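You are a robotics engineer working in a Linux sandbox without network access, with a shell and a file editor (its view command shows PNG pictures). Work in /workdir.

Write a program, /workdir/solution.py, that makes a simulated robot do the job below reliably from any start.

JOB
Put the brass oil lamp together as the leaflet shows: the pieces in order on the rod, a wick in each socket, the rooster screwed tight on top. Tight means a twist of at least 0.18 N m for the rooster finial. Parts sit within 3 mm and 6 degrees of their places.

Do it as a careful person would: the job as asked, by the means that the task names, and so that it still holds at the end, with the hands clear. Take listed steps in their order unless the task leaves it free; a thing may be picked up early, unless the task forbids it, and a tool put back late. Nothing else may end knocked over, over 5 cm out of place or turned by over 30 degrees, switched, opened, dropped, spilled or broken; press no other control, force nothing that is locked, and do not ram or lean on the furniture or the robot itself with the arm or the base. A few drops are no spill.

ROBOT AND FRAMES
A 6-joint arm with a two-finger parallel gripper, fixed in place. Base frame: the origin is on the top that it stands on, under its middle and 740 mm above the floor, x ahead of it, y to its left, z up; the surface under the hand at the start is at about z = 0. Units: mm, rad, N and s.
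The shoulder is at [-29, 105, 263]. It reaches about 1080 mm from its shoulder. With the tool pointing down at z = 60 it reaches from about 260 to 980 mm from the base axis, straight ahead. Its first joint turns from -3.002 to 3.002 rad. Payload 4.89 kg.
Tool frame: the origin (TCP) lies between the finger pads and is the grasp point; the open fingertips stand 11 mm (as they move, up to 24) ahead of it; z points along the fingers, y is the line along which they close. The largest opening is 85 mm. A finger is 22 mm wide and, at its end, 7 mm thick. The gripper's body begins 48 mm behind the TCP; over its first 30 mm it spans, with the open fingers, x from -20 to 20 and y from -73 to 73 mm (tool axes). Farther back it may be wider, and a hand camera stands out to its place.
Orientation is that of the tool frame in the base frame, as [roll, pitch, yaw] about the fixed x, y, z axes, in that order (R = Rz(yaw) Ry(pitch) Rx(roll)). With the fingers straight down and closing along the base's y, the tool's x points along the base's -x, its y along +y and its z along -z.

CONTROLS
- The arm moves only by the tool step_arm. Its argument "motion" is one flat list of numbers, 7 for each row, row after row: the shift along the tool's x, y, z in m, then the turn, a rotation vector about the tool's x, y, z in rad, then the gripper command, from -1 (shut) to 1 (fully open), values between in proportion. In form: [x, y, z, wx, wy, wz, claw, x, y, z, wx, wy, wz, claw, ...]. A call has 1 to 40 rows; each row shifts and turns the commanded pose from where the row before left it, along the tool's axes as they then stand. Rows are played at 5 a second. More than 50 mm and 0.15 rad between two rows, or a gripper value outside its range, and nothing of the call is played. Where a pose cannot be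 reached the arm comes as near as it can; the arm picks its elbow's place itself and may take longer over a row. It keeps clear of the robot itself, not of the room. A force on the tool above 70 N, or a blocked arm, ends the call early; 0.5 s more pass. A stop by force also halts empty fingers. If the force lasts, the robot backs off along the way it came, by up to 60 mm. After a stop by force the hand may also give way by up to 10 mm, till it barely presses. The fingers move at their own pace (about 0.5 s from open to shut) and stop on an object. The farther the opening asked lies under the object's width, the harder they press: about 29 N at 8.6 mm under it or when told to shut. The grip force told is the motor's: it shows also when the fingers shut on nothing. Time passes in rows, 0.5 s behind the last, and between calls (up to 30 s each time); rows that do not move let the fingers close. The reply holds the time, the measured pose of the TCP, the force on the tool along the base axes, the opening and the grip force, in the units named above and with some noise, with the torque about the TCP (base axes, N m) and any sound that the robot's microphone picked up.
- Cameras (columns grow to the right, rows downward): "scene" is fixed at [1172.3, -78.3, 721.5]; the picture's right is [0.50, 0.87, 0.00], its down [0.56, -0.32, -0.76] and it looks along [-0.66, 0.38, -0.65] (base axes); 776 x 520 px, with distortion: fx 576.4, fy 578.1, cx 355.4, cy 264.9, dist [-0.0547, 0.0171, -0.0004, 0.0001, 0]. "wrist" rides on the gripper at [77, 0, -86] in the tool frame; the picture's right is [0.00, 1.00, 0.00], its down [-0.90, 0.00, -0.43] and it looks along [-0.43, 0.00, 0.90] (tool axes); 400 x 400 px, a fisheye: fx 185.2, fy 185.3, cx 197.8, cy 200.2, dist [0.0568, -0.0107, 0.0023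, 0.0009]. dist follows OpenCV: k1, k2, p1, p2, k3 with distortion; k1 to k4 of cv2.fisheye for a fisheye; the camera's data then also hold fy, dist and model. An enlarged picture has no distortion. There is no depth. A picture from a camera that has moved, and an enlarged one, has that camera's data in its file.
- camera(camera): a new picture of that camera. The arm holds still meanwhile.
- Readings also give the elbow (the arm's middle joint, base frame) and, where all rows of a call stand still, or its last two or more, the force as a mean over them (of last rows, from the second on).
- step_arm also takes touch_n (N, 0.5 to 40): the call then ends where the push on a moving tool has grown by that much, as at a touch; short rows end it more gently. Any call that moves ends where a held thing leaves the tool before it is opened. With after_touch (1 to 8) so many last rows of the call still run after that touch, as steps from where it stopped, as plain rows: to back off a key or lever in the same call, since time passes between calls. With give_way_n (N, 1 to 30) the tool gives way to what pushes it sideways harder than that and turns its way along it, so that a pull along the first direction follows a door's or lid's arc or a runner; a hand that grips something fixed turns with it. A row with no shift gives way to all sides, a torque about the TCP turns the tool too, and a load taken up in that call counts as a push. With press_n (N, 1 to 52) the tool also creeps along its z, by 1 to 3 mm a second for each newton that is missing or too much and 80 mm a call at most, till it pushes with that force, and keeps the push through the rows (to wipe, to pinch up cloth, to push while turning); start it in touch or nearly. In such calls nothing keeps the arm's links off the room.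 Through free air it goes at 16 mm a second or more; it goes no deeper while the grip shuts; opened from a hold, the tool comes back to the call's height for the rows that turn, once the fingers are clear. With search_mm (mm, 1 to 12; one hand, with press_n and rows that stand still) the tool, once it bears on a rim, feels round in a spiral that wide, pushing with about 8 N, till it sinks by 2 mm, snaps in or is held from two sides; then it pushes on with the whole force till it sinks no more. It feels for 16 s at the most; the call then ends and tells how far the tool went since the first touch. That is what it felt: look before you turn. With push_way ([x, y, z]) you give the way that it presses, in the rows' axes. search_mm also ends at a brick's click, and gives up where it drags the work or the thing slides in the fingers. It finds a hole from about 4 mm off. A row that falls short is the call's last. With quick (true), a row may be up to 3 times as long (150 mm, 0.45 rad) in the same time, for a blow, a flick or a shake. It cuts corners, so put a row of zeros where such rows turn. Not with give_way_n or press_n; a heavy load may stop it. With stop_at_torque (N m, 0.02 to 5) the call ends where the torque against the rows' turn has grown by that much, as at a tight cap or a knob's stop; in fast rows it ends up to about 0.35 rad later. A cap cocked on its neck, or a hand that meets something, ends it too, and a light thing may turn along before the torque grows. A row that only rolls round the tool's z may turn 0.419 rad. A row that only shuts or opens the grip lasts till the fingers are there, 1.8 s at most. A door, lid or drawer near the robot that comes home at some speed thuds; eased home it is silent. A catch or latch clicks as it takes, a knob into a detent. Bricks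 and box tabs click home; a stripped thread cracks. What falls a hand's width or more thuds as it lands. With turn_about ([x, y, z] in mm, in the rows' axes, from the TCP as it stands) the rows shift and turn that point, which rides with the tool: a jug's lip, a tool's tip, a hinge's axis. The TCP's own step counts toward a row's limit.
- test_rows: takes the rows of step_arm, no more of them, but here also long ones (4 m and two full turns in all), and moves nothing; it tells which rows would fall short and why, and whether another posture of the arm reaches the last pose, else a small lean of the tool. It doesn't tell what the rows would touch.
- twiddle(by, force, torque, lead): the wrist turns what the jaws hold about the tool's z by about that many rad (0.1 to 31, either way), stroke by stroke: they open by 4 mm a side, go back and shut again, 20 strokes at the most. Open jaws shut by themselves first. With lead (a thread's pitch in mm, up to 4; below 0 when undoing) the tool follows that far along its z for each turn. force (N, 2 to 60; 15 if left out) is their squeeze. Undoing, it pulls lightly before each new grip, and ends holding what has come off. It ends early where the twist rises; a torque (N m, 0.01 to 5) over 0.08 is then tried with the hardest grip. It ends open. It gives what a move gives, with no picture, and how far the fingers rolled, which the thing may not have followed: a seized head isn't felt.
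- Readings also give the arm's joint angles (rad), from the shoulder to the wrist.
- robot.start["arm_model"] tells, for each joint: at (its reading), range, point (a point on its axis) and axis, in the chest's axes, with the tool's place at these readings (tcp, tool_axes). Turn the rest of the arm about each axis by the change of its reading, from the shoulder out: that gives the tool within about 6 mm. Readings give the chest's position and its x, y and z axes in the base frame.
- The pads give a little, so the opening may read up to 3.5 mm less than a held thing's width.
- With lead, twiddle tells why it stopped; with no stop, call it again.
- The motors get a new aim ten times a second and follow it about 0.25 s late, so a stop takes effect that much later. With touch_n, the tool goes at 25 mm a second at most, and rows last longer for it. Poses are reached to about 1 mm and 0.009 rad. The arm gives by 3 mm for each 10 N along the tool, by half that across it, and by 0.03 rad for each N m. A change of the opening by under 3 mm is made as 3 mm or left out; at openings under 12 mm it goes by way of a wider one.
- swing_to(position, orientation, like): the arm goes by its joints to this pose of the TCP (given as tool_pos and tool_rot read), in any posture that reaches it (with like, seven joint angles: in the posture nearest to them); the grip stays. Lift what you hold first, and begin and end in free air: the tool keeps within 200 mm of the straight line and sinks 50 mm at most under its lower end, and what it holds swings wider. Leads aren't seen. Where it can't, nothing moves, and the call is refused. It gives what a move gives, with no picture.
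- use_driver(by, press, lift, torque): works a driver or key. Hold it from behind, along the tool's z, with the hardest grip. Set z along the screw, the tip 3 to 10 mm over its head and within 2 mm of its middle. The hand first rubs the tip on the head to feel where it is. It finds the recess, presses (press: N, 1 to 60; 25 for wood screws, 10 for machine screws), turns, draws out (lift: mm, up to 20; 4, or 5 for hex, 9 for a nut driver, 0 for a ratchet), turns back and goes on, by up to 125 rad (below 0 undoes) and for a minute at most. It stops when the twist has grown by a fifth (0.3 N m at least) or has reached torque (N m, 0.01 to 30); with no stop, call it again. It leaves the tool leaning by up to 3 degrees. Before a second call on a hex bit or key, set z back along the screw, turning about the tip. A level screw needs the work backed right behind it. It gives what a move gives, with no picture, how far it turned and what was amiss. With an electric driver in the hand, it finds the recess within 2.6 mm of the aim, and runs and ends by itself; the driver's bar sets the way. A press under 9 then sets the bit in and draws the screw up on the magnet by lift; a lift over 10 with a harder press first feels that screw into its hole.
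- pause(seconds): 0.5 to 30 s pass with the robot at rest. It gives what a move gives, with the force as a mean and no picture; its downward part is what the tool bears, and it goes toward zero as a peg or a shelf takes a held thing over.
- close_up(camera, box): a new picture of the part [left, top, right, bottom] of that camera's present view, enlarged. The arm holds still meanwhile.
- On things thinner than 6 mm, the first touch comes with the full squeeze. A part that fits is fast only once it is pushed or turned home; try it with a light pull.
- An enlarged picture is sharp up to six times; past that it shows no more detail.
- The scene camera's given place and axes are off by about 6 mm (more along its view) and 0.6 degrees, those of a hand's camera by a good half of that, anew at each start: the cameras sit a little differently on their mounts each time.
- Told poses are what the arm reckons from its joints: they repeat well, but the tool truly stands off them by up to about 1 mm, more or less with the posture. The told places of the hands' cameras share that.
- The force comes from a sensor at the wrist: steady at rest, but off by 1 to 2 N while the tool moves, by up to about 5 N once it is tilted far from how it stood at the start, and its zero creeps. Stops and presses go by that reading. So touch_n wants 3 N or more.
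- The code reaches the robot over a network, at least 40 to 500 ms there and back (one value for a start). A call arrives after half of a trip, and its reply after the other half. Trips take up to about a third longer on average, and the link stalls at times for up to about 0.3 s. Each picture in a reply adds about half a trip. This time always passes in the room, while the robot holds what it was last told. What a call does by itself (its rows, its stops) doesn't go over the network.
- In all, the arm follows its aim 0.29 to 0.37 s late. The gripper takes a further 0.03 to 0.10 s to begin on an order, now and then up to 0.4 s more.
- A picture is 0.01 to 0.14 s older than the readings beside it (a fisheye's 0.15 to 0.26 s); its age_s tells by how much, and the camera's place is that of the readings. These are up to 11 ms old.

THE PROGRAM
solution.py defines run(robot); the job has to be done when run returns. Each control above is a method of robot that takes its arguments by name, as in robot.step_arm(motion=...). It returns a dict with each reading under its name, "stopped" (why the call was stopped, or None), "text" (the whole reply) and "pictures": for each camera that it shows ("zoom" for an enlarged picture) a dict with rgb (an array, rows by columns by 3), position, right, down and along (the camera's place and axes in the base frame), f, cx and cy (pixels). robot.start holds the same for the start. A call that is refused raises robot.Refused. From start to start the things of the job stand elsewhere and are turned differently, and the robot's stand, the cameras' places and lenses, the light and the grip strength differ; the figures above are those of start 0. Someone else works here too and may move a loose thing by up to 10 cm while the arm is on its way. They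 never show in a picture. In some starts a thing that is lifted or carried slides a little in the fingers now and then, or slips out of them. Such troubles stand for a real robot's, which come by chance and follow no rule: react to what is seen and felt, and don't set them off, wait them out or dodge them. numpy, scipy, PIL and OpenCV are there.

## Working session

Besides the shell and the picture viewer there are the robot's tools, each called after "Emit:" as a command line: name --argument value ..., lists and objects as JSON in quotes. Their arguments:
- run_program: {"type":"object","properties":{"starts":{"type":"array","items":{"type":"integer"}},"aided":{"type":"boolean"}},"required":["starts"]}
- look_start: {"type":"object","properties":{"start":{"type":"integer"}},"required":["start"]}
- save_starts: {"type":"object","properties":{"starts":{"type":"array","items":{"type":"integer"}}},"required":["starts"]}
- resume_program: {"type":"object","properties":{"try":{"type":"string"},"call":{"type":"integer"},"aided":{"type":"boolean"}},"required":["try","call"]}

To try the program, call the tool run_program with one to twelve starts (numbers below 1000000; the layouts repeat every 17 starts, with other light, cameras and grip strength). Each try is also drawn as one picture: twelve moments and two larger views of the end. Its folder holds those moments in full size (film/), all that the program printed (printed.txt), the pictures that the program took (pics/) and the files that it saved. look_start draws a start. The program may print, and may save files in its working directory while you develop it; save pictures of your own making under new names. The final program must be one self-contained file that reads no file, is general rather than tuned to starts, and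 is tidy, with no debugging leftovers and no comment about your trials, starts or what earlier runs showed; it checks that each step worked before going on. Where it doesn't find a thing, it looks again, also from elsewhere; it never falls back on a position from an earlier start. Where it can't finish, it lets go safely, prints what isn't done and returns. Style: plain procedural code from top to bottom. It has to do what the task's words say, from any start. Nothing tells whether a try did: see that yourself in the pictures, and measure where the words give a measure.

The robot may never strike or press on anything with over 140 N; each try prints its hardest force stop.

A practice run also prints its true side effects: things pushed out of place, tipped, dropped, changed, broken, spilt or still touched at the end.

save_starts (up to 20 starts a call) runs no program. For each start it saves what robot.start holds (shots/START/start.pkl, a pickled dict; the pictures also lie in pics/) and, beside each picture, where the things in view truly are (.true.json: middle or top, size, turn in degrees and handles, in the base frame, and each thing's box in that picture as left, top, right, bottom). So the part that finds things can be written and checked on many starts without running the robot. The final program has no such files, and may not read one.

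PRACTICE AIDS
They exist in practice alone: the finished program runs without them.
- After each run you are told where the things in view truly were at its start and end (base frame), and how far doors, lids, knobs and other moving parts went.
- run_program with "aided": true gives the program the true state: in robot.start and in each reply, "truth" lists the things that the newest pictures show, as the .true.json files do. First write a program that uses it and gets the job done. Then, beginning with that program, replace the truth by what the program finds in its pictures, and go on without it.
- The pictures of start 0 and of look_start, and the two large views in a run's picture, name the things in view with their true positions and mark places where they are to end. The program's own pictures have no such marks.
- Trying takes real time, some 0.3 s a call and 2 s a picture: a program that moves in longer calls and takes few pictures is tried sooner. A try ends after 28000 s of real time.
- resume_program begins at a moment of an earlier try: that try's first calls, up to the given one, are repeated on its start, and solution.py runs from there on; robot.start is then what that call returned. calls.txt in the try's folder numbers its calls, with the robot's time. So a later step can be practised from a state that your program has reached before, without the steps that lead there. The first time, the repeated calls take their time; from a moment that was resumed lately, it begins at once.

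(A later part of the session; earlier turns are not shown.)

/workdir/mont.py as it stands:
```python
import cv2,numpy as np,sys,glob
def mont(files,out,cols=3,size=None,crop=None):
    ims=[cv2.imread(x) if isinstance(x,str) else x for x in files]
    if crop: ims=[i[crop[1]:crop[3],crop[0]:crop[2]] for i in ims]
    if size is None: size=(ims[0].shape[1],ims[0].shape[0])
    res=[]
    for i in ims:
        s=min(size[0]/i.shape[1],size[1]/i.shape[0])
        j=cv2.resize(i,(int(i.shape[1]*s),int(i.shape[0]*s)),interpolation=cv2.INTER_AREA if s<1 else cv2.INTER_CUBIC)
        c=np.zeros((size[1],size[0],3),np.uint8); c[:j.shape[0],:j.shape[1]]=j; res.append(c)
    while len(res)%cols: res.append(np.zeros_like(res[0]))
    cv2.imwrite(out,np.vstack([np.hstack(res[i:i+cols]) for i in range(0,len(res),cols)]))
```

Emit:
run_program --starts '[16]'

```text
start 16: the program ran to its end; ended at 63 s after 50 calls; force stops 0; side effects: none; picture: runs/005_start16/film.png
truly, at the start (base frame, mm): oil lamp foot middle [230.0, 580.0, 119.0], turned 46.0 degrees; tall baluster middle [367.0, 461.0, 24.0], turned -143.0 degrees; flat lamp collar middle [467.0, 452.0, 7.0], turned -169.0 degrees; large oil dish middle [16.0, 379.0, 14.0], turned 25.0 degrees; ball bead middle [301.0, 342.0, 13.0], turned -28.0 degrees; waisted baluster middle [112.0, 527.0, 16.0], turned -75.0 degrees; small oil dish middle [255.0, 922.0, 12.0], turned 140.0 degrees; cone bead middle [178.0, 301.0, 10.0], turned 31.0 degrees; lamp wick middle [60.0, 599.0, 18.0], turned 139.0 degrees; lamp wick middle [42.0, 660.0, 18.0], turned 46.0 degrees; lamp wick middle [212.0, 463.0, 18.0], turned 33.0 degrees; lamp wick middle [329.0, 618.0, 18.0], turned -159.0 degrees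; lamp wick middle [541.0, 739.0, 18.0], turned -142.0 degrees; rooster finial middle [363.0, 766.0, 10.0], turned 176.0 degrees; lamp leaflet middle [-258.0, 496.0, 133.0], turned 39.0 degrees
truly, at the end (base frame, mm): oil lamp foot middle [230.0, 580.0, 119.0], turned 46.0 degrees; tall baluster middle [367.0, 461.0, 24.0], turned -143.0 degrees; flat lamp collar middle [467.0, 452.0, 7.0], turned -169.0 degrees; large oil dish middle [16.0, 379.0, 14.0], turned 25.0 degrees; ball bead middle [301.0, 342.0, 13.0], turned -28.0 degrees; small oil dish middle [255.0, 922.0, 12.0], turned 140.0 degrees; cone bead middle [178.0, 301.0, 10.0], turned 31.0 degrees; lamp wick middle [60.0, 599.0, 18.0], turned 139.0 degrees; lamp wick middle [42.0, 660.0, 18.0], turned 46.0 degrees; lamp wick middle [329.0, 618.0, 18.0], turned -159.0 degrees; lamp wick middle [541.0, 739.0, 18.0], turned -142.0 degrees; rooster finial middle [363.0, 766.0, 10.0], turned 176.0 degrees; wick rack middle [233.0, 757.0, 7.0], turned 45.0 degrees
023]
[0, -0.04, 0, 0, 0, 0, 1] 39.0 [560.2, 560.1, 149.4] [-3.141, 0.663, -2.4] [-0.7, -0.1, 0.9] [-0.06, 0.0, -0.04] 85.2 0.1 [0.642, 0.691, 0.0, 1.799, 3.15, 1.51, -0.079]
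[0, 0.04, 0, 0, 0, 0, 1] 40.5 [533.2, 588.9, 149.2] [-3.141, 0.663, -2.401] [-0.3, -0.5, 1.2] [-0.03, 0.07, 0.01] 85.2 0.0 [0.71, 0.7, 0.0, 1.778, 3.142, 1.552, -0.024]
[0, -0.04, 0, 0, 0, 0, 1] 42.2 [560.3, 559.4, 149.5] [-3.142, 0.663, -2.4] [-0.7, 0.0, 1.0] [-0.09, 0.02, -0.04] 85.2 0.1 [0.642, 0.689, 0.0, 1.799, 3.15, 1.51, -0.079]
time_s: 42.2
tool_pos: [560.3, 559.4, 149.5]
tool_rot: [-3.142, 0.663, -2.4]
contact_force: [-0.7, 0.0, 1.0]
mean force: [-0.4, -0.41, 1.14]
wrist_torque: [-0.09, 0.02, -0.04]
gripper_width: 85.2
finger_force: 0.1
joint angles: [0.642, 0.689, 0.0, 1.799, 3.15, 1.51, -0.079]
elbow: [272.9, 167.0, 591.2]
joints allow a turn about the tool's z of: [3.142, -2.967]
chest position: [0.1, 0.0, 263.0]
chest axes: [[1.0, 0.0, 0.0], [0.0, 1.0, 0.0], [0.0, 0.0, 1.0]]
{'stopped': None, 'text': 'would fall short: row 1 (row 1: joint 2, 3 at its end (1 is at the shoulder); short by 98.0 mm and 0.0 rad; no clear posture reaches the last pose from here)', 'would fall short': 'row 1 (row 1: joint 2, 3 at its end (1 is at the shoulder); short by 98.0 mm and 0.0 rad; no clear posture reaches the last pose from here)', 'pictures': {}}
go 44.7 [559.6, 560.1, 149.8] [3.142, -0.002, -2.401] [0.1, -0.1, 0.2] [0.02, 0.02, 0.01] 85.2 0.1 [0.663, 0.754, 0.0, 1.295, 2.047, 1.571, -0.077]
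[0, 0, 0, 0, 0, 0, 1] 46.3 [559.9, 560.1, 149.9] [3.142, -0.002, -2.401] [-0.1, -0.2, 0.0] [0.02, -0.01, 0.01] 85.2 0.1 [0.663, 0.754, 0.0, 1.295, 2.049, 1.571, -0.077]
[0, 0, 0, 0, 0, 0, 0.5] 49.3 [559.9, 560.1, 149.8] [3.142, -0.002, -2.401] [0.0, -0.2, 0.1] [0.03, 0.0, 0.01] 64.0 0.1 [0.663, 0.754, 0.0, 1.295, 2.049, 1.571, -0.077]
[0, 0, 0, 0, 0, 0, 0] 52.3 [559.8, 560.2, 149.8] [3.142, -0.002, -2.401] [0.1, -0.3, 0.2] [0.03, 0.01, 0.01] 43.2 0.0 [0.663, 0.754, 0.0, 1.295, 2.049, 1.571, -0.077]
[0, 0, 0, 0, 0, 0, -0.3] 55.4 [559.9, 560.5, 150.9] [3.142, -0.002, -2.401] [-0.1, -0.3, -0.2] [0.04, 0.0, 0.01] 30.0 0.0 [0.663, 0.752, 0.0, 1.295, 2.047, 1.571, -0.077]
[0, 0, 0, 0, 0, 0, -0.6] 58.3 [559.9, 560.5, 150.9] [3.142, -0.002, -2.401] [0.1, -0.2, -0.3] [0.02, 0.03, 0.01] 17.2 0.1 [0.663, 0.754, 0.0, 1.295, 2.047, 1.571, -0.077]
[0, 0, 0, 0, 0, 0, -1] 61.2 [559.9, 560.5, 150.8] [3.142, -0.002, -2.401] [0.1, -0.3, 0.0] [0.04, 0.03, 0.0] 0.0 18.5 [0.663, 0.754, 0.0, 1.295, 2.047, 1.571, -0.077]
```

```bash
cd /workdir; head -34 runs/005_start16/printed.txt | cut -c1-150; python3 -c "
from mont import *
mont(sorted(glob.glob('runs/005_start16/pics/*zoom*.png')),'v/a.png',6,(300,300))
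"
```

```text
go 1.2 [-87.2, 536.3, 330.4] [3.14, 0.0, -3.142] [-0.4, 0.3, -0.5] [-0.05, -0.05, 0.0] 85.2 0.2 [1.595, 0.15, 0.0, 1.707, 1.859, 1.571, 1.595]
go 5.7 [560.1, 560.9, 330.5] [-3.137, -0.001, -2.401] [-0.3, -0.2, 0.2] [0.03, -0.03, 0.01] 85.2 0.0 [0.665, 0.627, 0.0, 1.031, 1.658, 1.576, -0.075]
go 7.9 [560.0, 560.5, 150.0] [3.137, 0.656, -2.407] [-0.7, -0.4, 1.3] [-0.05, 0.02, 0.0] 85.2 0.0 [0.642, 0.689, 0.0, 1.794, 3.136, 1.51, -0.073]
[ 3.142  0.66  -2.4  ]
[0, 0, 0, 0, 0, 0, 1] 9.1 [560.0, 560.5, 149.7] [3.136, 0.655, -2.407] [-0.5, -0.2, 1.3] [-0.07, 0.04, 0.0] 85.2 0.0 [0.642, 0.689, 0.0, 1.794, 3.135,
[0, 0, 0, 0, 0, 0, 1] 10.3 [560.0, 560.5, 149.7] [3.136, 0.655, -2.407] [-0.7, -0.2, 1.3] [-0.06, 0.02, -0.01] 85.2 0.0 [0.642, 0.689, 0.0, 1.794, 3.1
[0, 0, 0, 0, 0, 0, 1] 11.4 [560.0, 560.5, 149.7] [3.136, 0.655, -2.407] [-0.4, -0.2, 1.3] [-0.06, 0.06, -0.01] 85.2 0.0 [0.642, 0.689, 0.0, 1.794, 3.1
pause 13.4 [560.0, 560.5, 149.7] [3.136, 0.655, -2.407] [-0.6, -0.3, 1.1] [-0.04, 0.02, 0.0] 85.2 0.1 [0.642, 0.689, 0.0, 1.794, 3.135, 1.51, -0.073]
go 14.6 [560.0, 559.6, 150.0] [-3.14, 0.661, -2.393] [-0.4, -0.4, 1.2] [-0.04, 0.05, 0.01] 85.2 0.1 [0.641, 0.689, 0.0, 1.799, 3.149, 1.506, -0.086]
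go 15.7 [560.1, 560.6, 150.2] [-3.14, 0.661, -2.402] [-0.7, -0.6, 1.2] [-0.01, 0.02, 0.01] 85.2 0.1 [0.644, 0.691, 0.0, 1.796, 3.147, 1.515, -0.075]
go 16.9 [560.0, 559.7, 149.9] [-3.14, 0.661, -2.402] [-0.5, -0.4, 1.3] [-0.04, 0.05, 0.0] 85.2 0.1 [0.644, 0.689, 0.0, 1.799, 3.149, 1.513, -0.077]
[0, 0.0002, 0, 0, 0, 0, 1] 18.1 [560.0, 559.7, 149.8] [-3.14, 0.661, -2.402] [-0.7, -0.5, 1.3] [-0.02, 0.04, 0.0] 85.2 0.1 [0.644, 0.689, 0.0, 1.798, 
[0, 0.0002, 0, 0, 0, 0, 1] 19.3 [560.0, 559.7, 149.9] [-3.14, 0.661, -2.402] [-0.5, -0.2, 1.3] [-0.06, 0.05, -0.02] 85.2 0.0 [0.644, 0.689, 0.0, 1.798
[0, 0.0002, 0, 0, 0, 0, 1] 20.5 [560.0, 559.7, 149.9] [-3.14, 0.661, -2.402] [-0.5, -0.6, 1.2] [-0.01, 0.04, 0.01] 85.2 0.1 [0.644, 0.689, 0.0, 1.798,
[0, 0.0002, 0, 0, 0, 0, 1] 21.7 [558.9, 560.7, 149.9] [-3.14, 0.661, -2.402] [-0.4, -0.4, 1.3] [-0.03, 0.06, 0.02] 85.2 0.0 [0.646, 0.689, 0.0, 1.798,
[0, 0.0002, 0, 0, 0, 0, 1] 22.9 [558.9, 560.7, 149.9] [-3.14, 0.661, -2.402] [-0.5, -0.4, 1.4] [-0.04, 0.05, 0.0] 85.2 0.1 [0.646, 0.689, 0.0, 1.798, 
[0, -0.0002, 0, 0, 0, 0, 1] 24.0 [558.9, 560.7, 149.9] [-3.14, 0.661, -2.402] [-0.5, -0.6, 1.4] [-0.01, 0.05, 0.01] 85.2 0.0 [0.646, 0.689, 0.0, 1.798
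[0, -0.0002, 0, 0, 0, 0, 1] 25.2 [558.9, 560.7, 149.9] [-3.14, 0.661, -2.402] [-0.3, -0.6, 1.6] [-0.02, 0.09, 0.03] 85.2 0.1 [0.646, 0.689, 0.0, 1.798
[0, -0.0002, 0, 0, 0, 0, 1] 26.4 [560.1, 559.7, 149.8] [-3.14, 0.661, -2.402] [-0.5, -0.3, 1.2] [-0.05, 0.04, 0.0] 85.2 0.1 [0.642, 0.689, 0.0, 1.798,
[0, -0.0002, 0, 0, 0, 0, 1] 27.5 [560.2, 559.7, 149.8] [-3.14, 0.661, -2.402] [-0.4, -0.4, 1.3] [-0.04, 0.05, 0.01] 85.2 0.0 [0.642, 0.689, 0.0, 1.798
[0, -0.0002, 0, 0, 0, 0, 1] 28.7 [560.2, 559.7, 149.8] [-3.14, 0.661, -2.402] [-0.6, -0.4, 1.1] [-0.03, 0.03, 0.01] 85.2 0.1 [0.644, 0.689, 0.0, 1.798
[0, 0.01, 0, 0, 0, 0, 1] 29.9 [552.7, 566.9, 150.0] [-3.14, 0.661, -2.402] [-0.2, -0.3, 0.9] [-0.02, 0.06, 0.0] 85.2 0.1 [0.66, 0.691, 0.0, 1.796, 3.1
[0, 0.01, 0, 0, 0, 0, 1] 31.1 [546.8, 574.2, 149.9] [-3.14, 0.661, -2.402] [-0.3, -0.8, 1.4] [-0.02, 0.07, 0.04] 85.2 0.1 [0.677, 0.695, 0.0, 1.789, 3
[0, 0.01, 0, 0, 0, 0, 1] 32.3 [539.5, 581.6, 149.8] [-3.14, 0.661, -2.402] [-0.6, -0.6, 1.0] [0.0, 0.01, 0.01] 85.2 0.0 [0.695, 0.696, 0.0, 1.785, 3.1
[0, -0.01, 0, 0, 0, 0, 1] 33.5 [546.3, 574.7, 149.8] [3.141, 0.661, -2.402] [-0.8, -0.2, 1.5] [-0.09, 0.03, -0.04] 85.2 0.0 [0.677, 0.695, 0.0, 1.789,
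[0, -0.01, 0, 0, 0, 0, 1] 34.7 [552.7, 567.1, 149.4] [-3.14, 0.663, -2.402] [-0.4, 0.0, 1.2] [-0.09, 0.06, -0.03] 85.2 0.0 [0.661, 0.693, 0.0, 1.796, 
[0, -0.01, 0, 0, 0, 0, 1] 35.9 [559.9, 559.7, 149.5] [3.142, 0.661, -2.402] [-0.8, 0.0, 1.1] [-0.07, 0.01, -0.05] 85.2 0.1 [0.642, 0.691, 0.0, 1.799, 
[0, 0.04, 0, 0, 0, 0, 1] 37.4 [533.1, 588.7, 149.4] [-3.14, 0.661, -2.404] [-0.3, -0.6, 1.2] [-0.02, 0.07, 0.02] 85.2 0.1 [0.71, 0.7, 0.0, 1.778, 3.14
[0, -0.04, 0, 0, 0, 0, 1] 39.0 [560.2, 560.1, 149.4] [-3.141, 0.663, -2.4] [-0.7, -0.1, 0.9] [-0.06, 0.0, -0.04] 85.2 0.1 [0.642, 0.691, 0.0, 1.799, 3
[0, 0.04, 0, 0, 0, 0, 1] 40.5 [533.2, 588.9, 149.2] [-3.141, 0.663, -2.401] [-0.3, -0.5, 1.2] [-0.03, 0.07, 0.01] 85.2 0.0 [0.71, 0.7, 0.0, 1.778, 3.1
[0, -0.04, 0, 0, 0, 0, 1] 42.2 [560.3, 559.4, 149.5] [-3.142, 0.663, -2.4] [-0.7, 0.0, 1.0] [-0.09, 0.02, -0.04] 85.2 0.1 [0.642, 0.689, 0.0, 1.799, 3
time_s: 42.2
tool_pos: [560.3, 559.4, 149.5]
tool_rot: [-3.142, 0.663, -2.4]
```

View /workdir/v/a.png

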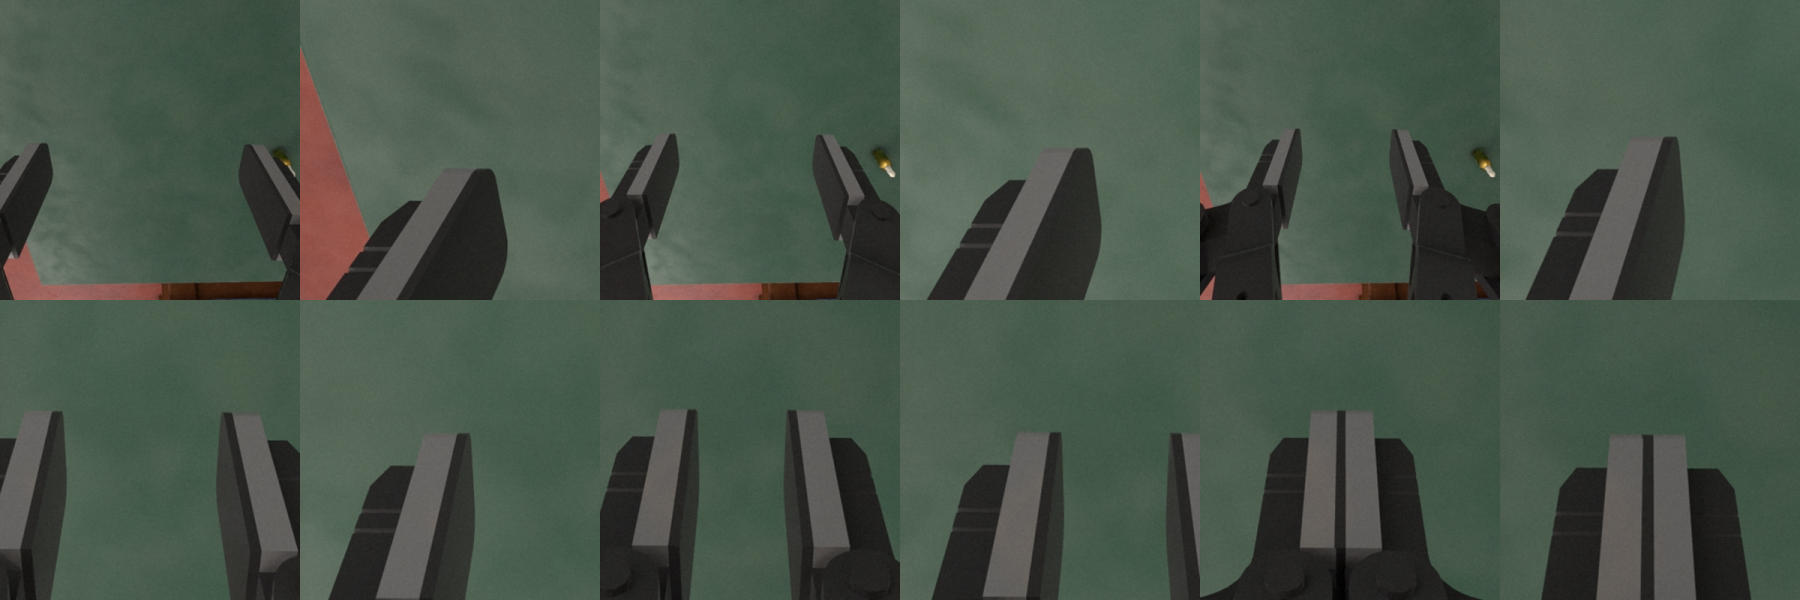

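```bash
cd /workdir
mkdir -p src exp; cat > src/a_head.py <<'EOF'
"""Assemble the brass oil lamp: pieces on the rod, wicks in the sockets, rooster screwed on top.

Lengths are in mm and angles in rad.  A pose of the hand is [x, y, z, azimuth, tilt]: the fingers
close along a level line, the hand camera lies toward the azimuth, and a positive tilt leans the
hand that way.  A shape is a list of convex point sets in the frame of its thing.
"""
from types import SimpleNamespace

import cv2
import numpy as np
from scipy.spatial.transform import Rotation

UP = np.array([0.0, 0.0, 1.0])

# The arm and its stand.
BASE_AXIS = np.array([60.0, 0.0])
SHOULDER_HEIGHT, UPPER_ARM, FOREARM, SIDE_OFFSET, WRIST_LINK, HAND_LENGTH = 263, 425, 392, 134, 100, 242
JOINT_LOW = np.array([-2.9, -1.55, 0.22, -1.0, 0.35, -2.98])
JOINT_HIGH = np.array([2.9, 1.85, 2.78, 4.2, 2.79, 2.98])
STAND = [(x, y, 55, 105) for x in (-95, 10, 115) for y in (-185, -115, -45, 25, 95)]
STAND += [(60, 0, 80, 330), (-85, -175, 45, 1500)]
FULL_OPENING = 85.0
SHUT = 0.0

job = SimpleNamespace()


class Trouble(Exception):
    """A step did not work; the text says what was seen or felt."""


EOF
cat > src/c_geom.py <<'EOF'
# ---------------------------------------------------------------- geometry

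def wrap(angle, period=2 * np.pi):
    return (angle + period / 2) % period - period / 2


def heading(azimuth):
    return np.stack([np.cos(azimuth), np.sin(azimuth), 0.0 * azimuth], -1)


def azimuth_of(vector):
    return np.arctan2(vector[..., 1], vector[..., 0])


def turned(rotation_vector):
    return Rotation.from_rotvec(rotation_vector).as_matrix()


def tool_axes(pose):
    """The tool's axes, as columns, for one pose or many."""
    level, tilt = heading(pose[..., 3]), pose[..., 4:5]
    x = level * np.cos(tilt) - UP * np.sin(tilt)
    z = -level * np.sin(tilt) - UP * np.cos(tilt)
    return np.stack([x, np.cross(z, x), z], -1)


def shifted(pose, shift):
    return np.r_[pose[:3] + shift, pose[3:]]


def fingertip_reach(opening):
    """How far the fingertips stand ahead of the TCP."""
    return np.sqrt(57.0 ** 2 - (opening / 2 - 6.4) ** 2) - 33.0


def pad_corner(opening, side=1):
    """The middle between the pads' front corners on the camera's side (1) or the other (-1)."""
    return np.array([10.5 * side, 0.0, fingertip_reach(opening) - 0.5])


def pose_with(tool_point, place, azimuth, tilt):
    """The pose that brings a point of the tool frame to a place."""
    pose = np.r_[place, azimuth, tilt]
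    return shifted(pose, -tool_axes(pose) @ tool_point)


def solve_arm(poses):
    """Joint angles for the poses, and the ends and radii of the arm's links."""
    axes = tool_axes(poses)
    x, z = axes[:, :, 0], axes[:, :, 2]
    wrist = poses[:, :3] - HAND_LENGTH * z
    out = wrist[:, :2] - BASE_AXIS
    q1 = azimuth_of(out) - np.arcsin(np.minimum(SIDE_OFFSET / np.linalg.norm(out, axis=1), 1))
    ahead = heading(q1)
    side = np.cross(UP, ahead)
    link = np.cross(z, side)
    link /= np.linalg.norm(link, axis=1)[:, None]
    base = np.r_[BASE_AXIS, SHOULDER_HEIGHT]
    knuckle = wrist - WRIST_LINK * link
    far, high = ((knuckle - base) * ahead).sum(1), knuckle[:, 2] - SHOULDER_HEIGHT
    bend = (far ** 2 + high ** 2 - UPPER_ARM ** 2 - FOREARM ** 2) / (2 * UPPER_ARM * FOREARM)
    q3 = np.arccos(np.clip(bend, -1, 1))
    q2 = np.arctan2(far, high) - np.arctan2(FOREARM * np.sin(q3), UPPER_ARM + FOREARM * np.cos(q3))
    q4 = q2 + q3 + np.arctan2(link[:, 2], (link * ahead).sum(1))
    q5 = np.arccos((z * side).sum(1))
    q6 = np.arctan2(-(x * np.cross(z, link)).sum(1), -(x * link).sum(1))
    elbow = base + UPPER_ARM * (ahead * np.sin(q2)[:, None] + UP * np.cos(q2)[:, None])
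    links = [(elbow, knuckle - SIDE_OFFSET * side, 50), (knuckle - 150 * side, knuckle, 48),
             (knuckle - 20 * link, wrist, 48), (wrist - 25 * z, wrist + 95 * z, 48),
             (base + SIDE_OFFSET * side, elbow + SIDE_OFFSET * side, 65), (elbow, elbow + SIDE_OFFSET * side, 65)]
    return np.stack([q1, q2, q3, q4, q5, q6], 1), links


def hand_balls(opening):
    """Balls [x, y, z, radius] in the tool frame that cover the hand; the first 16 are the fingers."""
    half, tip = opening / 2, fingertip_reach(opening)
    balls = [(x, s * (half + 7), tip - back, 7.5) for s in (-1, 1) for x in (-5, 5) for back in (6, 16, 27, 38)]
    for share in np.linspace(0, 1, 4):
        y = (half + 17) * (1 - share) + (44 + half / 3) * share
        balls += [(0, s * y, (tip - 48) * (1 - share) - 78 * share, 19) for s in (-1, 1)]
    balls += [(0, y, -70, 25) for y in (-20, 20)] + [(0, 0, -118, 45)]
    balls += [(-40, y, z, 18) for y in (-8, 8) for z in (-96, -112)] + [(81, 0, -97, 21), (54, 0, -115, 14)]
    return np.array(balls, float)


def robot_balls(poses, opening, load=()):
    """Middles and radii of balls that cover hand, load and arm, and the joint angles."""
    joints, links = solve_arm(poses)
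    hand = np.vstack([hand_balls(opening), *load])
    middles = [poses[:, None, :3] + np.einsum('nij,mj->nmi', tool_axes(poses), hand[:, :3])]
    radii = [hand[:, 3]]
    for first, last, radius in links:
        share = np.linspace(0, 1, int(np.linalg.norm(last[0] - first[0]) / 40) + 2)[None, :, None]
        middles.append(first[:, None] * (1 - share) + last[:, None] * share)
        radii.append(np.full(share.size, radius))
    return np.hstack(middles), np.concatenate(radii), joints


EOF
cat > exp/gather.py <<'EOF'
def proj(p, X):
    d = np.array(X,float)-p['position']
    z = d@p['along']
    x,y = d@p['right']/z, d@p['down']/z
    r2=x*x+y*y; k=p.get('dist')
    if k is None: s=1
    elif p['model']=='fisheye':
        r=np.sqrt(r2); t=np.arctan(r); s=t*(1+k[0]*t**2+k[1]*t**4+k[2]*t**6+k[3]*t**8)/np.maximum(r,1e-9)
    else: s=1+k[0]*r2+k[1]*r2*r2
    return p['cx']+p['f']*x*s, p['cy']+p.get('fy',p['f'])*y*s
def run(robot):
    import pickle
    r=robot.start; th=r['truth']
    R=Rotation.from_euler('xyz',r['tool_rot']).as_matrix()
    cur=np.r_[r['tool_pos'],np.arctan2(R[1,0],R[0,0]),0]
    wr=r['pictures']['wrist']; wR=R.T@np.c_[wr['right'],wr['down'],wr['along']]; wp=R.T@(wr['position']-cur[:3])
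    cyl=[]
    for t in th:
        c=t['centre']
        if 'foot' in t['name']: cyl+=[(c[0],c[1],66,42),(c[0],c[1],5,240)]
        elif 'leaflet' not in t['name']: cyl.append((c[0],c[1],max(t['size'][:2])/2,t['foot_top_z'][1]))
    cyl=np.array(cyl+STAND+[(233,757,90,14)],float)
    def clear(P):
        m,rad,q=robot_balls(P,85)
        dr=np.maximum(np.linalg.norm(m[:,:,None,:2]-cyl[:,:2],axis=3)-cyl[:,2],0); dz=np.maximum(m[:,:,None,2]-cyl[:,3],0)
        d=(np.hypot(dr,dz).min(2)-rad)
        wall=-(m[...,:2]-[-190,425])@heading(np.array(2.28))[:2]-rad
        d=np.minimum(d,wall)
        return np.where(((q>JOINT_LOW)&(q<JOINT_HIGH)).all(1),d.min(1),-99)
    def go(goal,g=1):
        nonlocal cur,r
        goal=goal.copy(); rad=lambda p:azimuth_of(p[:2]-BASE_AXIS)+np.pi
        goal[3]=cur[3]+wrap(rad(goal)-rad(cur))+wrap(goal[3]-rad(goal))-wrap(cur[3]-rad(cur))
        n=int(max(1,np.linalg.norm(goal[:3]-cur[:3])/40,np.linalg.norm(goal[3:]-cur[3:])/0.12))+1
        P=np.linspace(cur,goal,n+1); A=tool_axes(P); rows=[]
        for i in range(n): rows+=list(A[i].T@(P[i+1,:3]-P[i,:3])/1000)+list(Rotation.from_matrix(A[i].T@A[i+1]).as_rotvec())+[g]
        rows+=[0,0,0,0,0,0,g]*2
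        for i in range(0,len(rows),280): r=robot.step_arm(motion=[float(v) for v in rows[i:i+280]])
        if r['stopped']: print(r['text'])
        cur=goal
    out=[]
    def snap(name,X,half,t=None):
        Rm=Rotation.from_euler('xyz',r['tool_rot']).as_matrix(); C=Rm@wR
        p=dict(wr,position=np.array(r['tool_pos'])+Rm@wp,right=C[:,0],down=C[:,1],along=C[:,2])
        u,v=proj(p,X); h=max(33,185*half/np.linalg.norm(X-p['position']))
        z=robot.close_up(camera='wrist',box=[int(u-h),int(v-h),int(u+h),int(v+h)])
        out.append(dict(name=name,pic=z['pictures']['zoom'],pos=np.array(r['tool_pos']),R=Rm,width=r['gripper_width'],truth=t))
    go(shifted(cur,[0,0,80])); go(np.r_[560,560,330,cur[3:]]); go(np.r_[560,560,150,cur[3:]])
    for g in (1,0.5,0,-0.5,-1):
        go(cur,g); go(cur,g); snap('fingers',cur[:3]+tool_axes(cur)@[11,0,5],max(24,r['gripper_width']/2+12))
    go(np.r_[560,560,330,cur[3:]])
    seen=set()
    for t in th[:]:
        if t['name'] in seen or 'leaf' in t['name'] or ('wick' in t['name'] and t['centre'][0]<500): continue
        seen.add(t['name']); c=np.array(t['centre']); size=max(t['size'])
        views=[(0.66,c,130),(0.45,c,135),(0.15,c,140),(-0.45,c,150),(0.66,c,130),(0.3,c,140)]
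        if 'foot' in t['name']: views=[(0.66,np.r_[c[:2],232],135),(0.5,np.r_[c[:2],232],140),(0.66,np.r_[c[:2],232],135),(0.7,np.r_[c[:2],35],200),(0.66,np.r_[c[:2],35],220)]
        if 'large' in t['name']: views=[(a,b,d+50) for a,b,d in views]
        if 'small' in t['name']: views=[(a,b,d+25) for a,b,d in views]
        if 'roost' in t['name']: views=[(a,b,d+10) for a,b,d in views]
        used=[]
        for tilt,X,dist in views:
            best=None
            for az in np.arange(0,2*np.pi,0.1):
                pt=np.array([77,0,-86])+dist*np.array([-np.sin(0.56),0,np.cos(0.56)])
                g=pose_with(pt,X,az,tilt); g[2]=max(g[2],24)
                cl=clear(np.linspace(g,np.r_[g[:2],max(340,g[2]),g[3:]],20)).min()
                if cl<5: continue
                sc=min([abs(wrap(az-u)) for u in used]+[1.5])+min(cl,20)/40
                if best is None or sc>best[0]: best=(sc,g)
            if best is None: print('none',t['name'],tilt); continue
            g=best[1]; used.append(g[3])
            go(np.r_[cur[:2],340,cur[3:]]); go(np.r_[g[:2],340,g[3:]]); go(g)
            snap(t['name'],X,(20 if X[2]>200 else 75) if 'foot' in t['name'] else size*0.55+7,t)
    pickle.dump(out,open('views.pkl','wb'))
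EOF
cat > build.sh <<'EOF'
#!/bin/bash
cd /workdir; cat src/*.py "$@" > solution.py; python3 -m py_compile solution.py && wc -l solution.py
EOF
chmod +x build.sh; ./build.sh exp/gather.py
```

```text
204 solution.py
```

Emit:
run_program --starts '[16]' --aided true

```text
start 16: the program ran to its end; ended at 33 s after 19 calls; force stops 0; side effects: none; picture: runs/006_start16/film.png
truly, at the start (base frame, mm): oil lamp foot middle [230.0, 580.0, 119.0], turned 46.0 degrees; tall baluster middle [367.0, 461.0, 24.0], turned -143.0 degrees; flat lamp collar middle [467.0, 452.0, 7.0], turned -169.0 degrees; large oil dish middle [16.0, 379.0, 14.0], turned 25.0 degrees; ball bead middle [301.0, 342.0, 13.0], turned -28.0 degrees; waisted baluster middle [112.0, 527.0, 16.0], turned -75.0 degrees; small oil dish middle [255.0, 922.0, 12.0], turned 140.0 degrees; cone bead middle [178.0, 301.0, 10.0], turned 31.0 degrees; lamp wick middle [60.0, 599.0, 18.0], turned 139.0 degrees; lamp wick middle [42.0, 660.0, 18.0], turned 46.0 degrees; lamp wick middle [212.0, 463.0, 18.0], turned 33.0 degrees; lamp wick middle [329.0, 618.0, 18.0], turned -159.0 degrees; lamp wick middle [541.0, 739.0, 18.0], turned -142.0 degrees; rooster finial middle [363.0, 766.0, 10.0], turned 176.0 degrees; lamp leaflet middle [-258.0, 496.0, 133.0], turned 39.0 degrees
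truly, at the end (base frame, mm): oil lamp foot middle [230.0, 580.0, 119.0], turned 46.0 degrees; tall baluster middle [367.0, 461.0, 24.0], turned -143.0 degrees; flat lamp collar middle [467.0, 452.0, 7.0], turned -169.0 degrees; large oil dish middle [16.0, 379.0, 14.0], turned 25.0 degrees; ball bead middle [301.0, 342.0, 13.0], turned -28.0 degrees; waisted baluster middle [112.0, 527.0, 16.0], turned -75.0 degrees; small oil dish middle [255.0, 922.0, 12.0], turned 140.0 degrees; cone bead middle [178.0, 301.0, 10.0], turned 31.0 degrees; lamp wick middle [60.0, 599.0, 18.0], turned 139.0 degrees; lamp wick middle [42.0, 660.0, 18.0], turned 46.0 degrees; lamp wick middle [212.0, 463.0, 18.0], turned 33.0 degrees; lamp wick middle [329.0, 618.0, 18.0], turned -159.0 degrees; lamp wick middle [541.0, 739.0, 18.0], turned -142.0 degrees; rooster finial middle [363.0, 766.0, 10.0], turned 176.0 degrees
none oil lamp foot 0.66
none oil lamp foot 0.5
none oil lamp foot 0.66
none oil lamp foot 0.7
none oil lamp foot 0.66
none tall baluster 0.66
none tall baluster 0.45
none tall baluster 0.15
none tall baluster -0.45
none tall baluster 0.66
none tall baluster 0.3
none flat lamp collar 0.66
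none flat lamp collar 0.45
none flat lamp collar 0.15
none flat lamp collar -0.45
none flat lamp collar 0.66
none flat lamp collar 0.3
none large oil dish 0.66
none large oil dish 0.45
none large oil dish 0.15
none large oil dish -0.45
none large oil dish 0.66
none large oil dish 0.3
none ball bead 0.66
none ball bead 0.45
none ball bead 0.15
none ball bead -0.45
none ball bead 0.66
none ball bead 0.3
none waisted baluster 0.66
none waisted baluster 0.45
none waisted baluster 0.15
none waisted baluster -0.45
none waisted baluster 0.66
none waisted baluster 0.3
none small oil dish 0.66
none small oil dish 0.45
none small oil dish 0.15
none small oil dish -0.45
none small oil dish 0.66
none small oil dish 0.3
none cone bead 0.66
none cone bead 0.45
none cone bead 0.15
none cone bead -0.45
none cone bead 0.66
none cone bead 0.3
none lamp wick 0.66
none lamp wick 0.45
none lamp wick 0.15
none lamp wick -0.45
none lamp wick 0.66
none lamp wick 0.3
none rooster finial 0.66
none rooster finial 0.45
none rooster finial 0.15
none rooster finial -0.45
none rooster finial 0.66
none rooster finial 0.3
```

```bash
cd /workdir; python3 - <<'EOF'
s=open('src/c_geom.py').read()
s=s.replace("""             (base + SIDE_OFFSET * side, elbow + SIDE_OFFSET * side, 65), (elbow, elbow + SIDE_OFFSET * side, 65)]""",
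"""             ((base + elbow) / 2 + SIDE_OFFSET * side, elbow + SIDE_OFFSET * side, 62)]""")
open('src/c_geom.py','w').write(s)
EOF
./build.sh exp/gather.py
```

```text
204 solution.py
```

Emit:
run_program --starts '[16]' --aided true

```text
start 16: the program crashed; ended at 275 s after 105 calls; force stops 0; side effects: none; picture: runs/007_start16/film.png
truly, at the start (base frame, mm): oil lamp foot middle [230.0, 580.0, 119.0], turned 46.0 degrees; tall baluster middle [367.0, 461.0, 24.0], turned -143.0 degrees; flat lamp collar middle [467.0, 452.0, 7.0], turned -169.0 degrees; large oil dish middle [16.0, 379.0, 14.0], turned 25.0 degrees; ball bead middle [301.0, 342.0, 13.0], turned -28.0 degrees; waisted baluster middle [112.0, 527.0, 16.0], turned -75.0 degrees; small oil dish middle [255.0, 922.0, 12.0], turned 140.0 degrees; cone bead middle [178.0, 301.0, 10.0], turned 31.0 degrees; lamp wick middle [60.0, 599.0, 18.0], turned 139.0 degrees; lamp wick middle [42.0, 660.0, 18.0], turned 46.0 degrees; lamp wick middle [212.0, 463.0, 18.0], turned 33.0 degrees; lamp wick middle [329.0, 618.0, 18.0], turned -159.0 degrees; lamp wick middle [541.0, 739.0, 18.0], turned -142.0 degrees; rooster finial middle [363.0, 766.0, 10.0], turned 176.0 degrees; lamp leaflet middle [-258.0, 496.0, 133.0], turned 39.0 degrees
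truly, at the end (base frame, mm): oil lamp foot middle [230.0, 580.0, 119.0], turned 46.0 degrees; tall baluster middle [367.0, 461.0, 24.0], turned -143.0 degrees; flat lamp collar middle [467.0, 452.0, 7.0], turned -169.0 degrees; large oil dish middle [16.0, 379.0, 14.0], turned 25.0 degrees; ball bead middle [301.0, 342.0, 13.0], turned -28.0 degrees; waisted baluster middle [112.0, 527.0, 16.0], turned -75.0 degrees; small oil dish middle [255.0, 922.0, 12.0], turned 140.0 degrees; cone bead middle [178.0, 301.0, 10.0], turned 31.0 degrees; lamp wick middle [60.0, 599.0, 18.0], turned 139.0 degrees; lamp wick middle [42.0, 660.0, 18.0], turned 46.0 degrees; lamp wick middle [212.0, 463.0, 18.0], turned 33.0 degrees; lamp wick middle [329.0, 618.0, 18.0], turned -159.0 degrees; lamp wick middle [541.0, 739.0, 18.0], turned -142.0 degrees; rooster finial middle [363.0, 766.0, 10.0], turned 176.0 degrees; lamp leaflet middle [-258.0, 496.0, 133.0], turned 39.0 degrees
Traceback (most recent call last):
  File "solution.py", line 203, in run
    snap(t['name'],X,(20 if X[2]>200 else 75) if 'foot' in t['name'] else size*0.55+7,t)
    ~~~~^^^^^^^^^^^^^^^^^^^^^^^^^^^^^^^^^^^^^^^^^^^^^^^^^^^^^^^^^^^^^^^^^^^^^^^^^^^^^^^^
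  File "solution.py", line 175, in snap
    z=robot.close_up(camera='wrist',box=[int(u-h),int(v-h),int(u+h),int(v+h)])
Refused: -3 is not a number from 0 to 400
```

```bash
cd /workdir; tail -12 runs/007_start16/calls.txt; head -5 runs/007_start16/printed.txt; python3 -c "
from mont import *
f=sorted(glob.glob('runs/007_start16/pics/*zoom*.png')); print(len(f))
mont(f[5:],'v/a.png',7,(260,260))
"
```

```text
93 249.4 s step_arm
94 252.6 s step_arm
95 255.4 s step_arm
96 255.8 s close_up
97 258.9 s step_arm
98 262.3 s step_arm
99 263.5 s step_arm
100 266.3 s step_arm
101 266.7 s close_up
102 269.7 s step_arm
103 272.0 s step_arm
104 274.6 s step_arm
Traceback (most recent call last):
25
```

View /workdir/v/a.png

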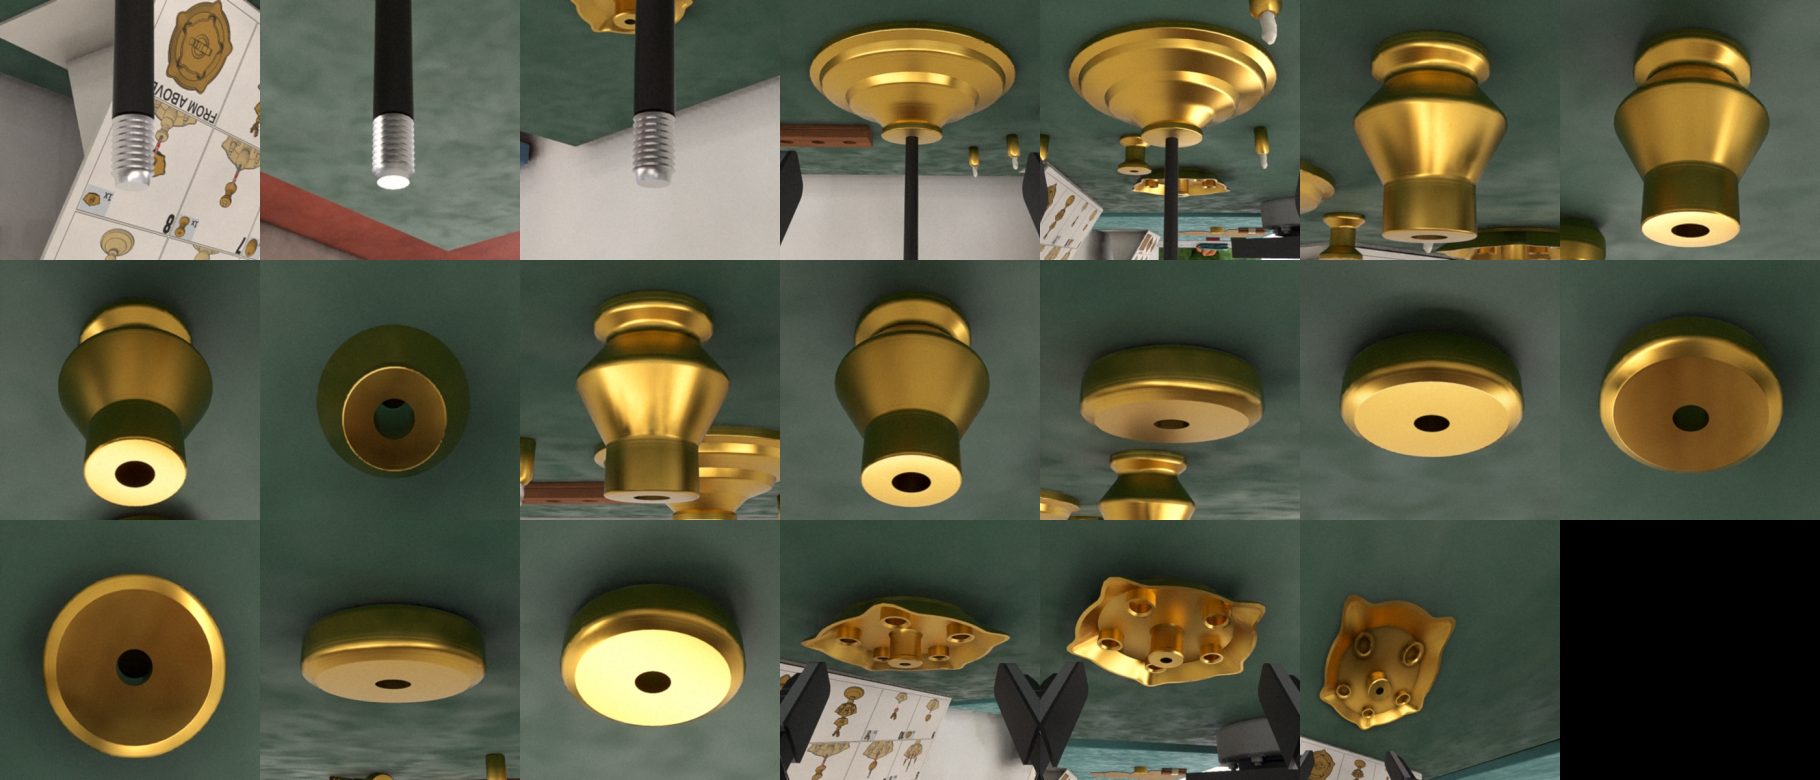

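```bash
cd /workdir; python3 -c "
from mont import *
import pickle
np.set_printoptions(precision=2,suppress=True)
def lc(rgb):
    L=np.log(cv2.GaussianBlur(rgb.astype('f4'),(0,0),0.8)+8); return L[...,0]-L[...,1],L[...,2]-L[...,1],L[...,1]
for s in range(17):
    d=pickle.load(open(f'shots/{s}/start.pkl','rb'))['pictures']; o=[]
    for c in ('scene','wrist'):
        rgb=d[c]['rgb']; u,v,l=lc(rgb); m=(u<-0.1)&(v<-0.03)&(u>-0.6)
        w=(rgb.min(2)>130)&(abs(u)<0.12)&(abs(v)<0.14)
        o+=[np.array([np.median(u[m]),np.median(v[m]),np.exp(np.median(l[m]))-8,m.mean()]),np.array([np.median(u[w]),np.median(v[w])])]
    print(s,*o)
f=sorted(glob.glob('runs/007_start16/pics/*zoom*.png'))
ims=[]
for i in (11,13,16,24,5):
    im=cv2.imread(f[i]); u,v,l=lc(im[...,::-1])
    g=lambda a:cv2.cvtColor(np.clip(a,0,255).astype('u1'),8)
    ims+=[im,g(128+u*200),g(200+v*200)]
mont(ims[0::3]+ims[1::3]+ims[2::3],'v/a.png',5,(300,300))
"
```

```text
0 [-0.26 -0.18 64.59  0.47] [ 0.03 -0.04] [-0.17 -0.16 80.92  0.31] [ 0.07 -0.06]
1 [-0.27 -0.17 71.13  0.43] [ 0.01 -0.04] [-0.26 -0.17 84.83  0.42] [ 0.03 -0.05]
2 [-0.3  -0.07 78.69  0.48] [-0.01  0.06] [-0.33 -0.11 88.05  0.35] [-0.05  0.03]
3 [-0.3  -0.14 82.45  0.43] [-0.01 -0.01] [-0.26 -0.15 98.39  0.33] [ 0.01 -0.01]
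4 [-0.24 -0.17 84.7   0.5 ] [ 0.04 -0.03] [-0.27 -0.17 77.88  0.38] [ 0.02 -0.04]
5 [-0.29 -0.15 85.41  0.4 ] [-0.   -0.02] [-0.27 -0.17 85.59  0.32] [ 0.02 -0.03]
6 [-0.28 -0.16 81.4   0.32] [ 0.01 -0.02] [-0.28 -0.13 92.54  0.41] [ 0.04 -0.03]
7 [-0.31 -0.14 79.98  0.46] [-0.02 -0.01] [-0.25 -0.18 91.55  0.4 ] [ 0.02 -0.04]
8 [-0.33 -0.14 95.97  0.41] [-0.04 -0.01] [-0.29 -0.18 88.48  0.27] [ 0.   -0.04]
9 [-0.29 -0.15 86.77  0.44] [-0.   -0.02] [-0.24 -0.12 94.06  0.34] [ 0.01 -0.02]
10 [-0.27 -0.16 90.13  0.45] [ 0.02 -0.02] [-0.27 -0.16 75.73  0.42] [ 0.02 -0.04]
11 [-0.29 -0.15 83.61  0.4 ] [-0.01 -0.02] [-0.2  -0.13 81.4   0.27] [ 0.02 -0.04]
12 [-0.26 -0.16 82.52  0.38] [ 0.03 -0.02] [ -0.27  -0.18 103.93   0.25] [ 0.03 -0.05]
13 [-0.3  -0.13 86.68  0.43] [-0.02 -0.  ] [-0.28 -0.14 88.07  0.46] [-0.01 -0.03]
14 [-0.27 -0.18 73.86  0.44] [ 0.02 -0.05] [-0.28 -0.12 63.24  0.3 ] [-0.02 -0.  ]
15 [-0.32 -0.14 84.91  0.43] [-0.03 -0.01] [-0.27 -0.13 80.07  0.45] [ 0.   -0.02]
16 [-0.3  -0.15 78.58  0.47] [-0.01 -0.01] [-0.17 -0.16 75.21  0.28] [ 0.05 -0.06]
```

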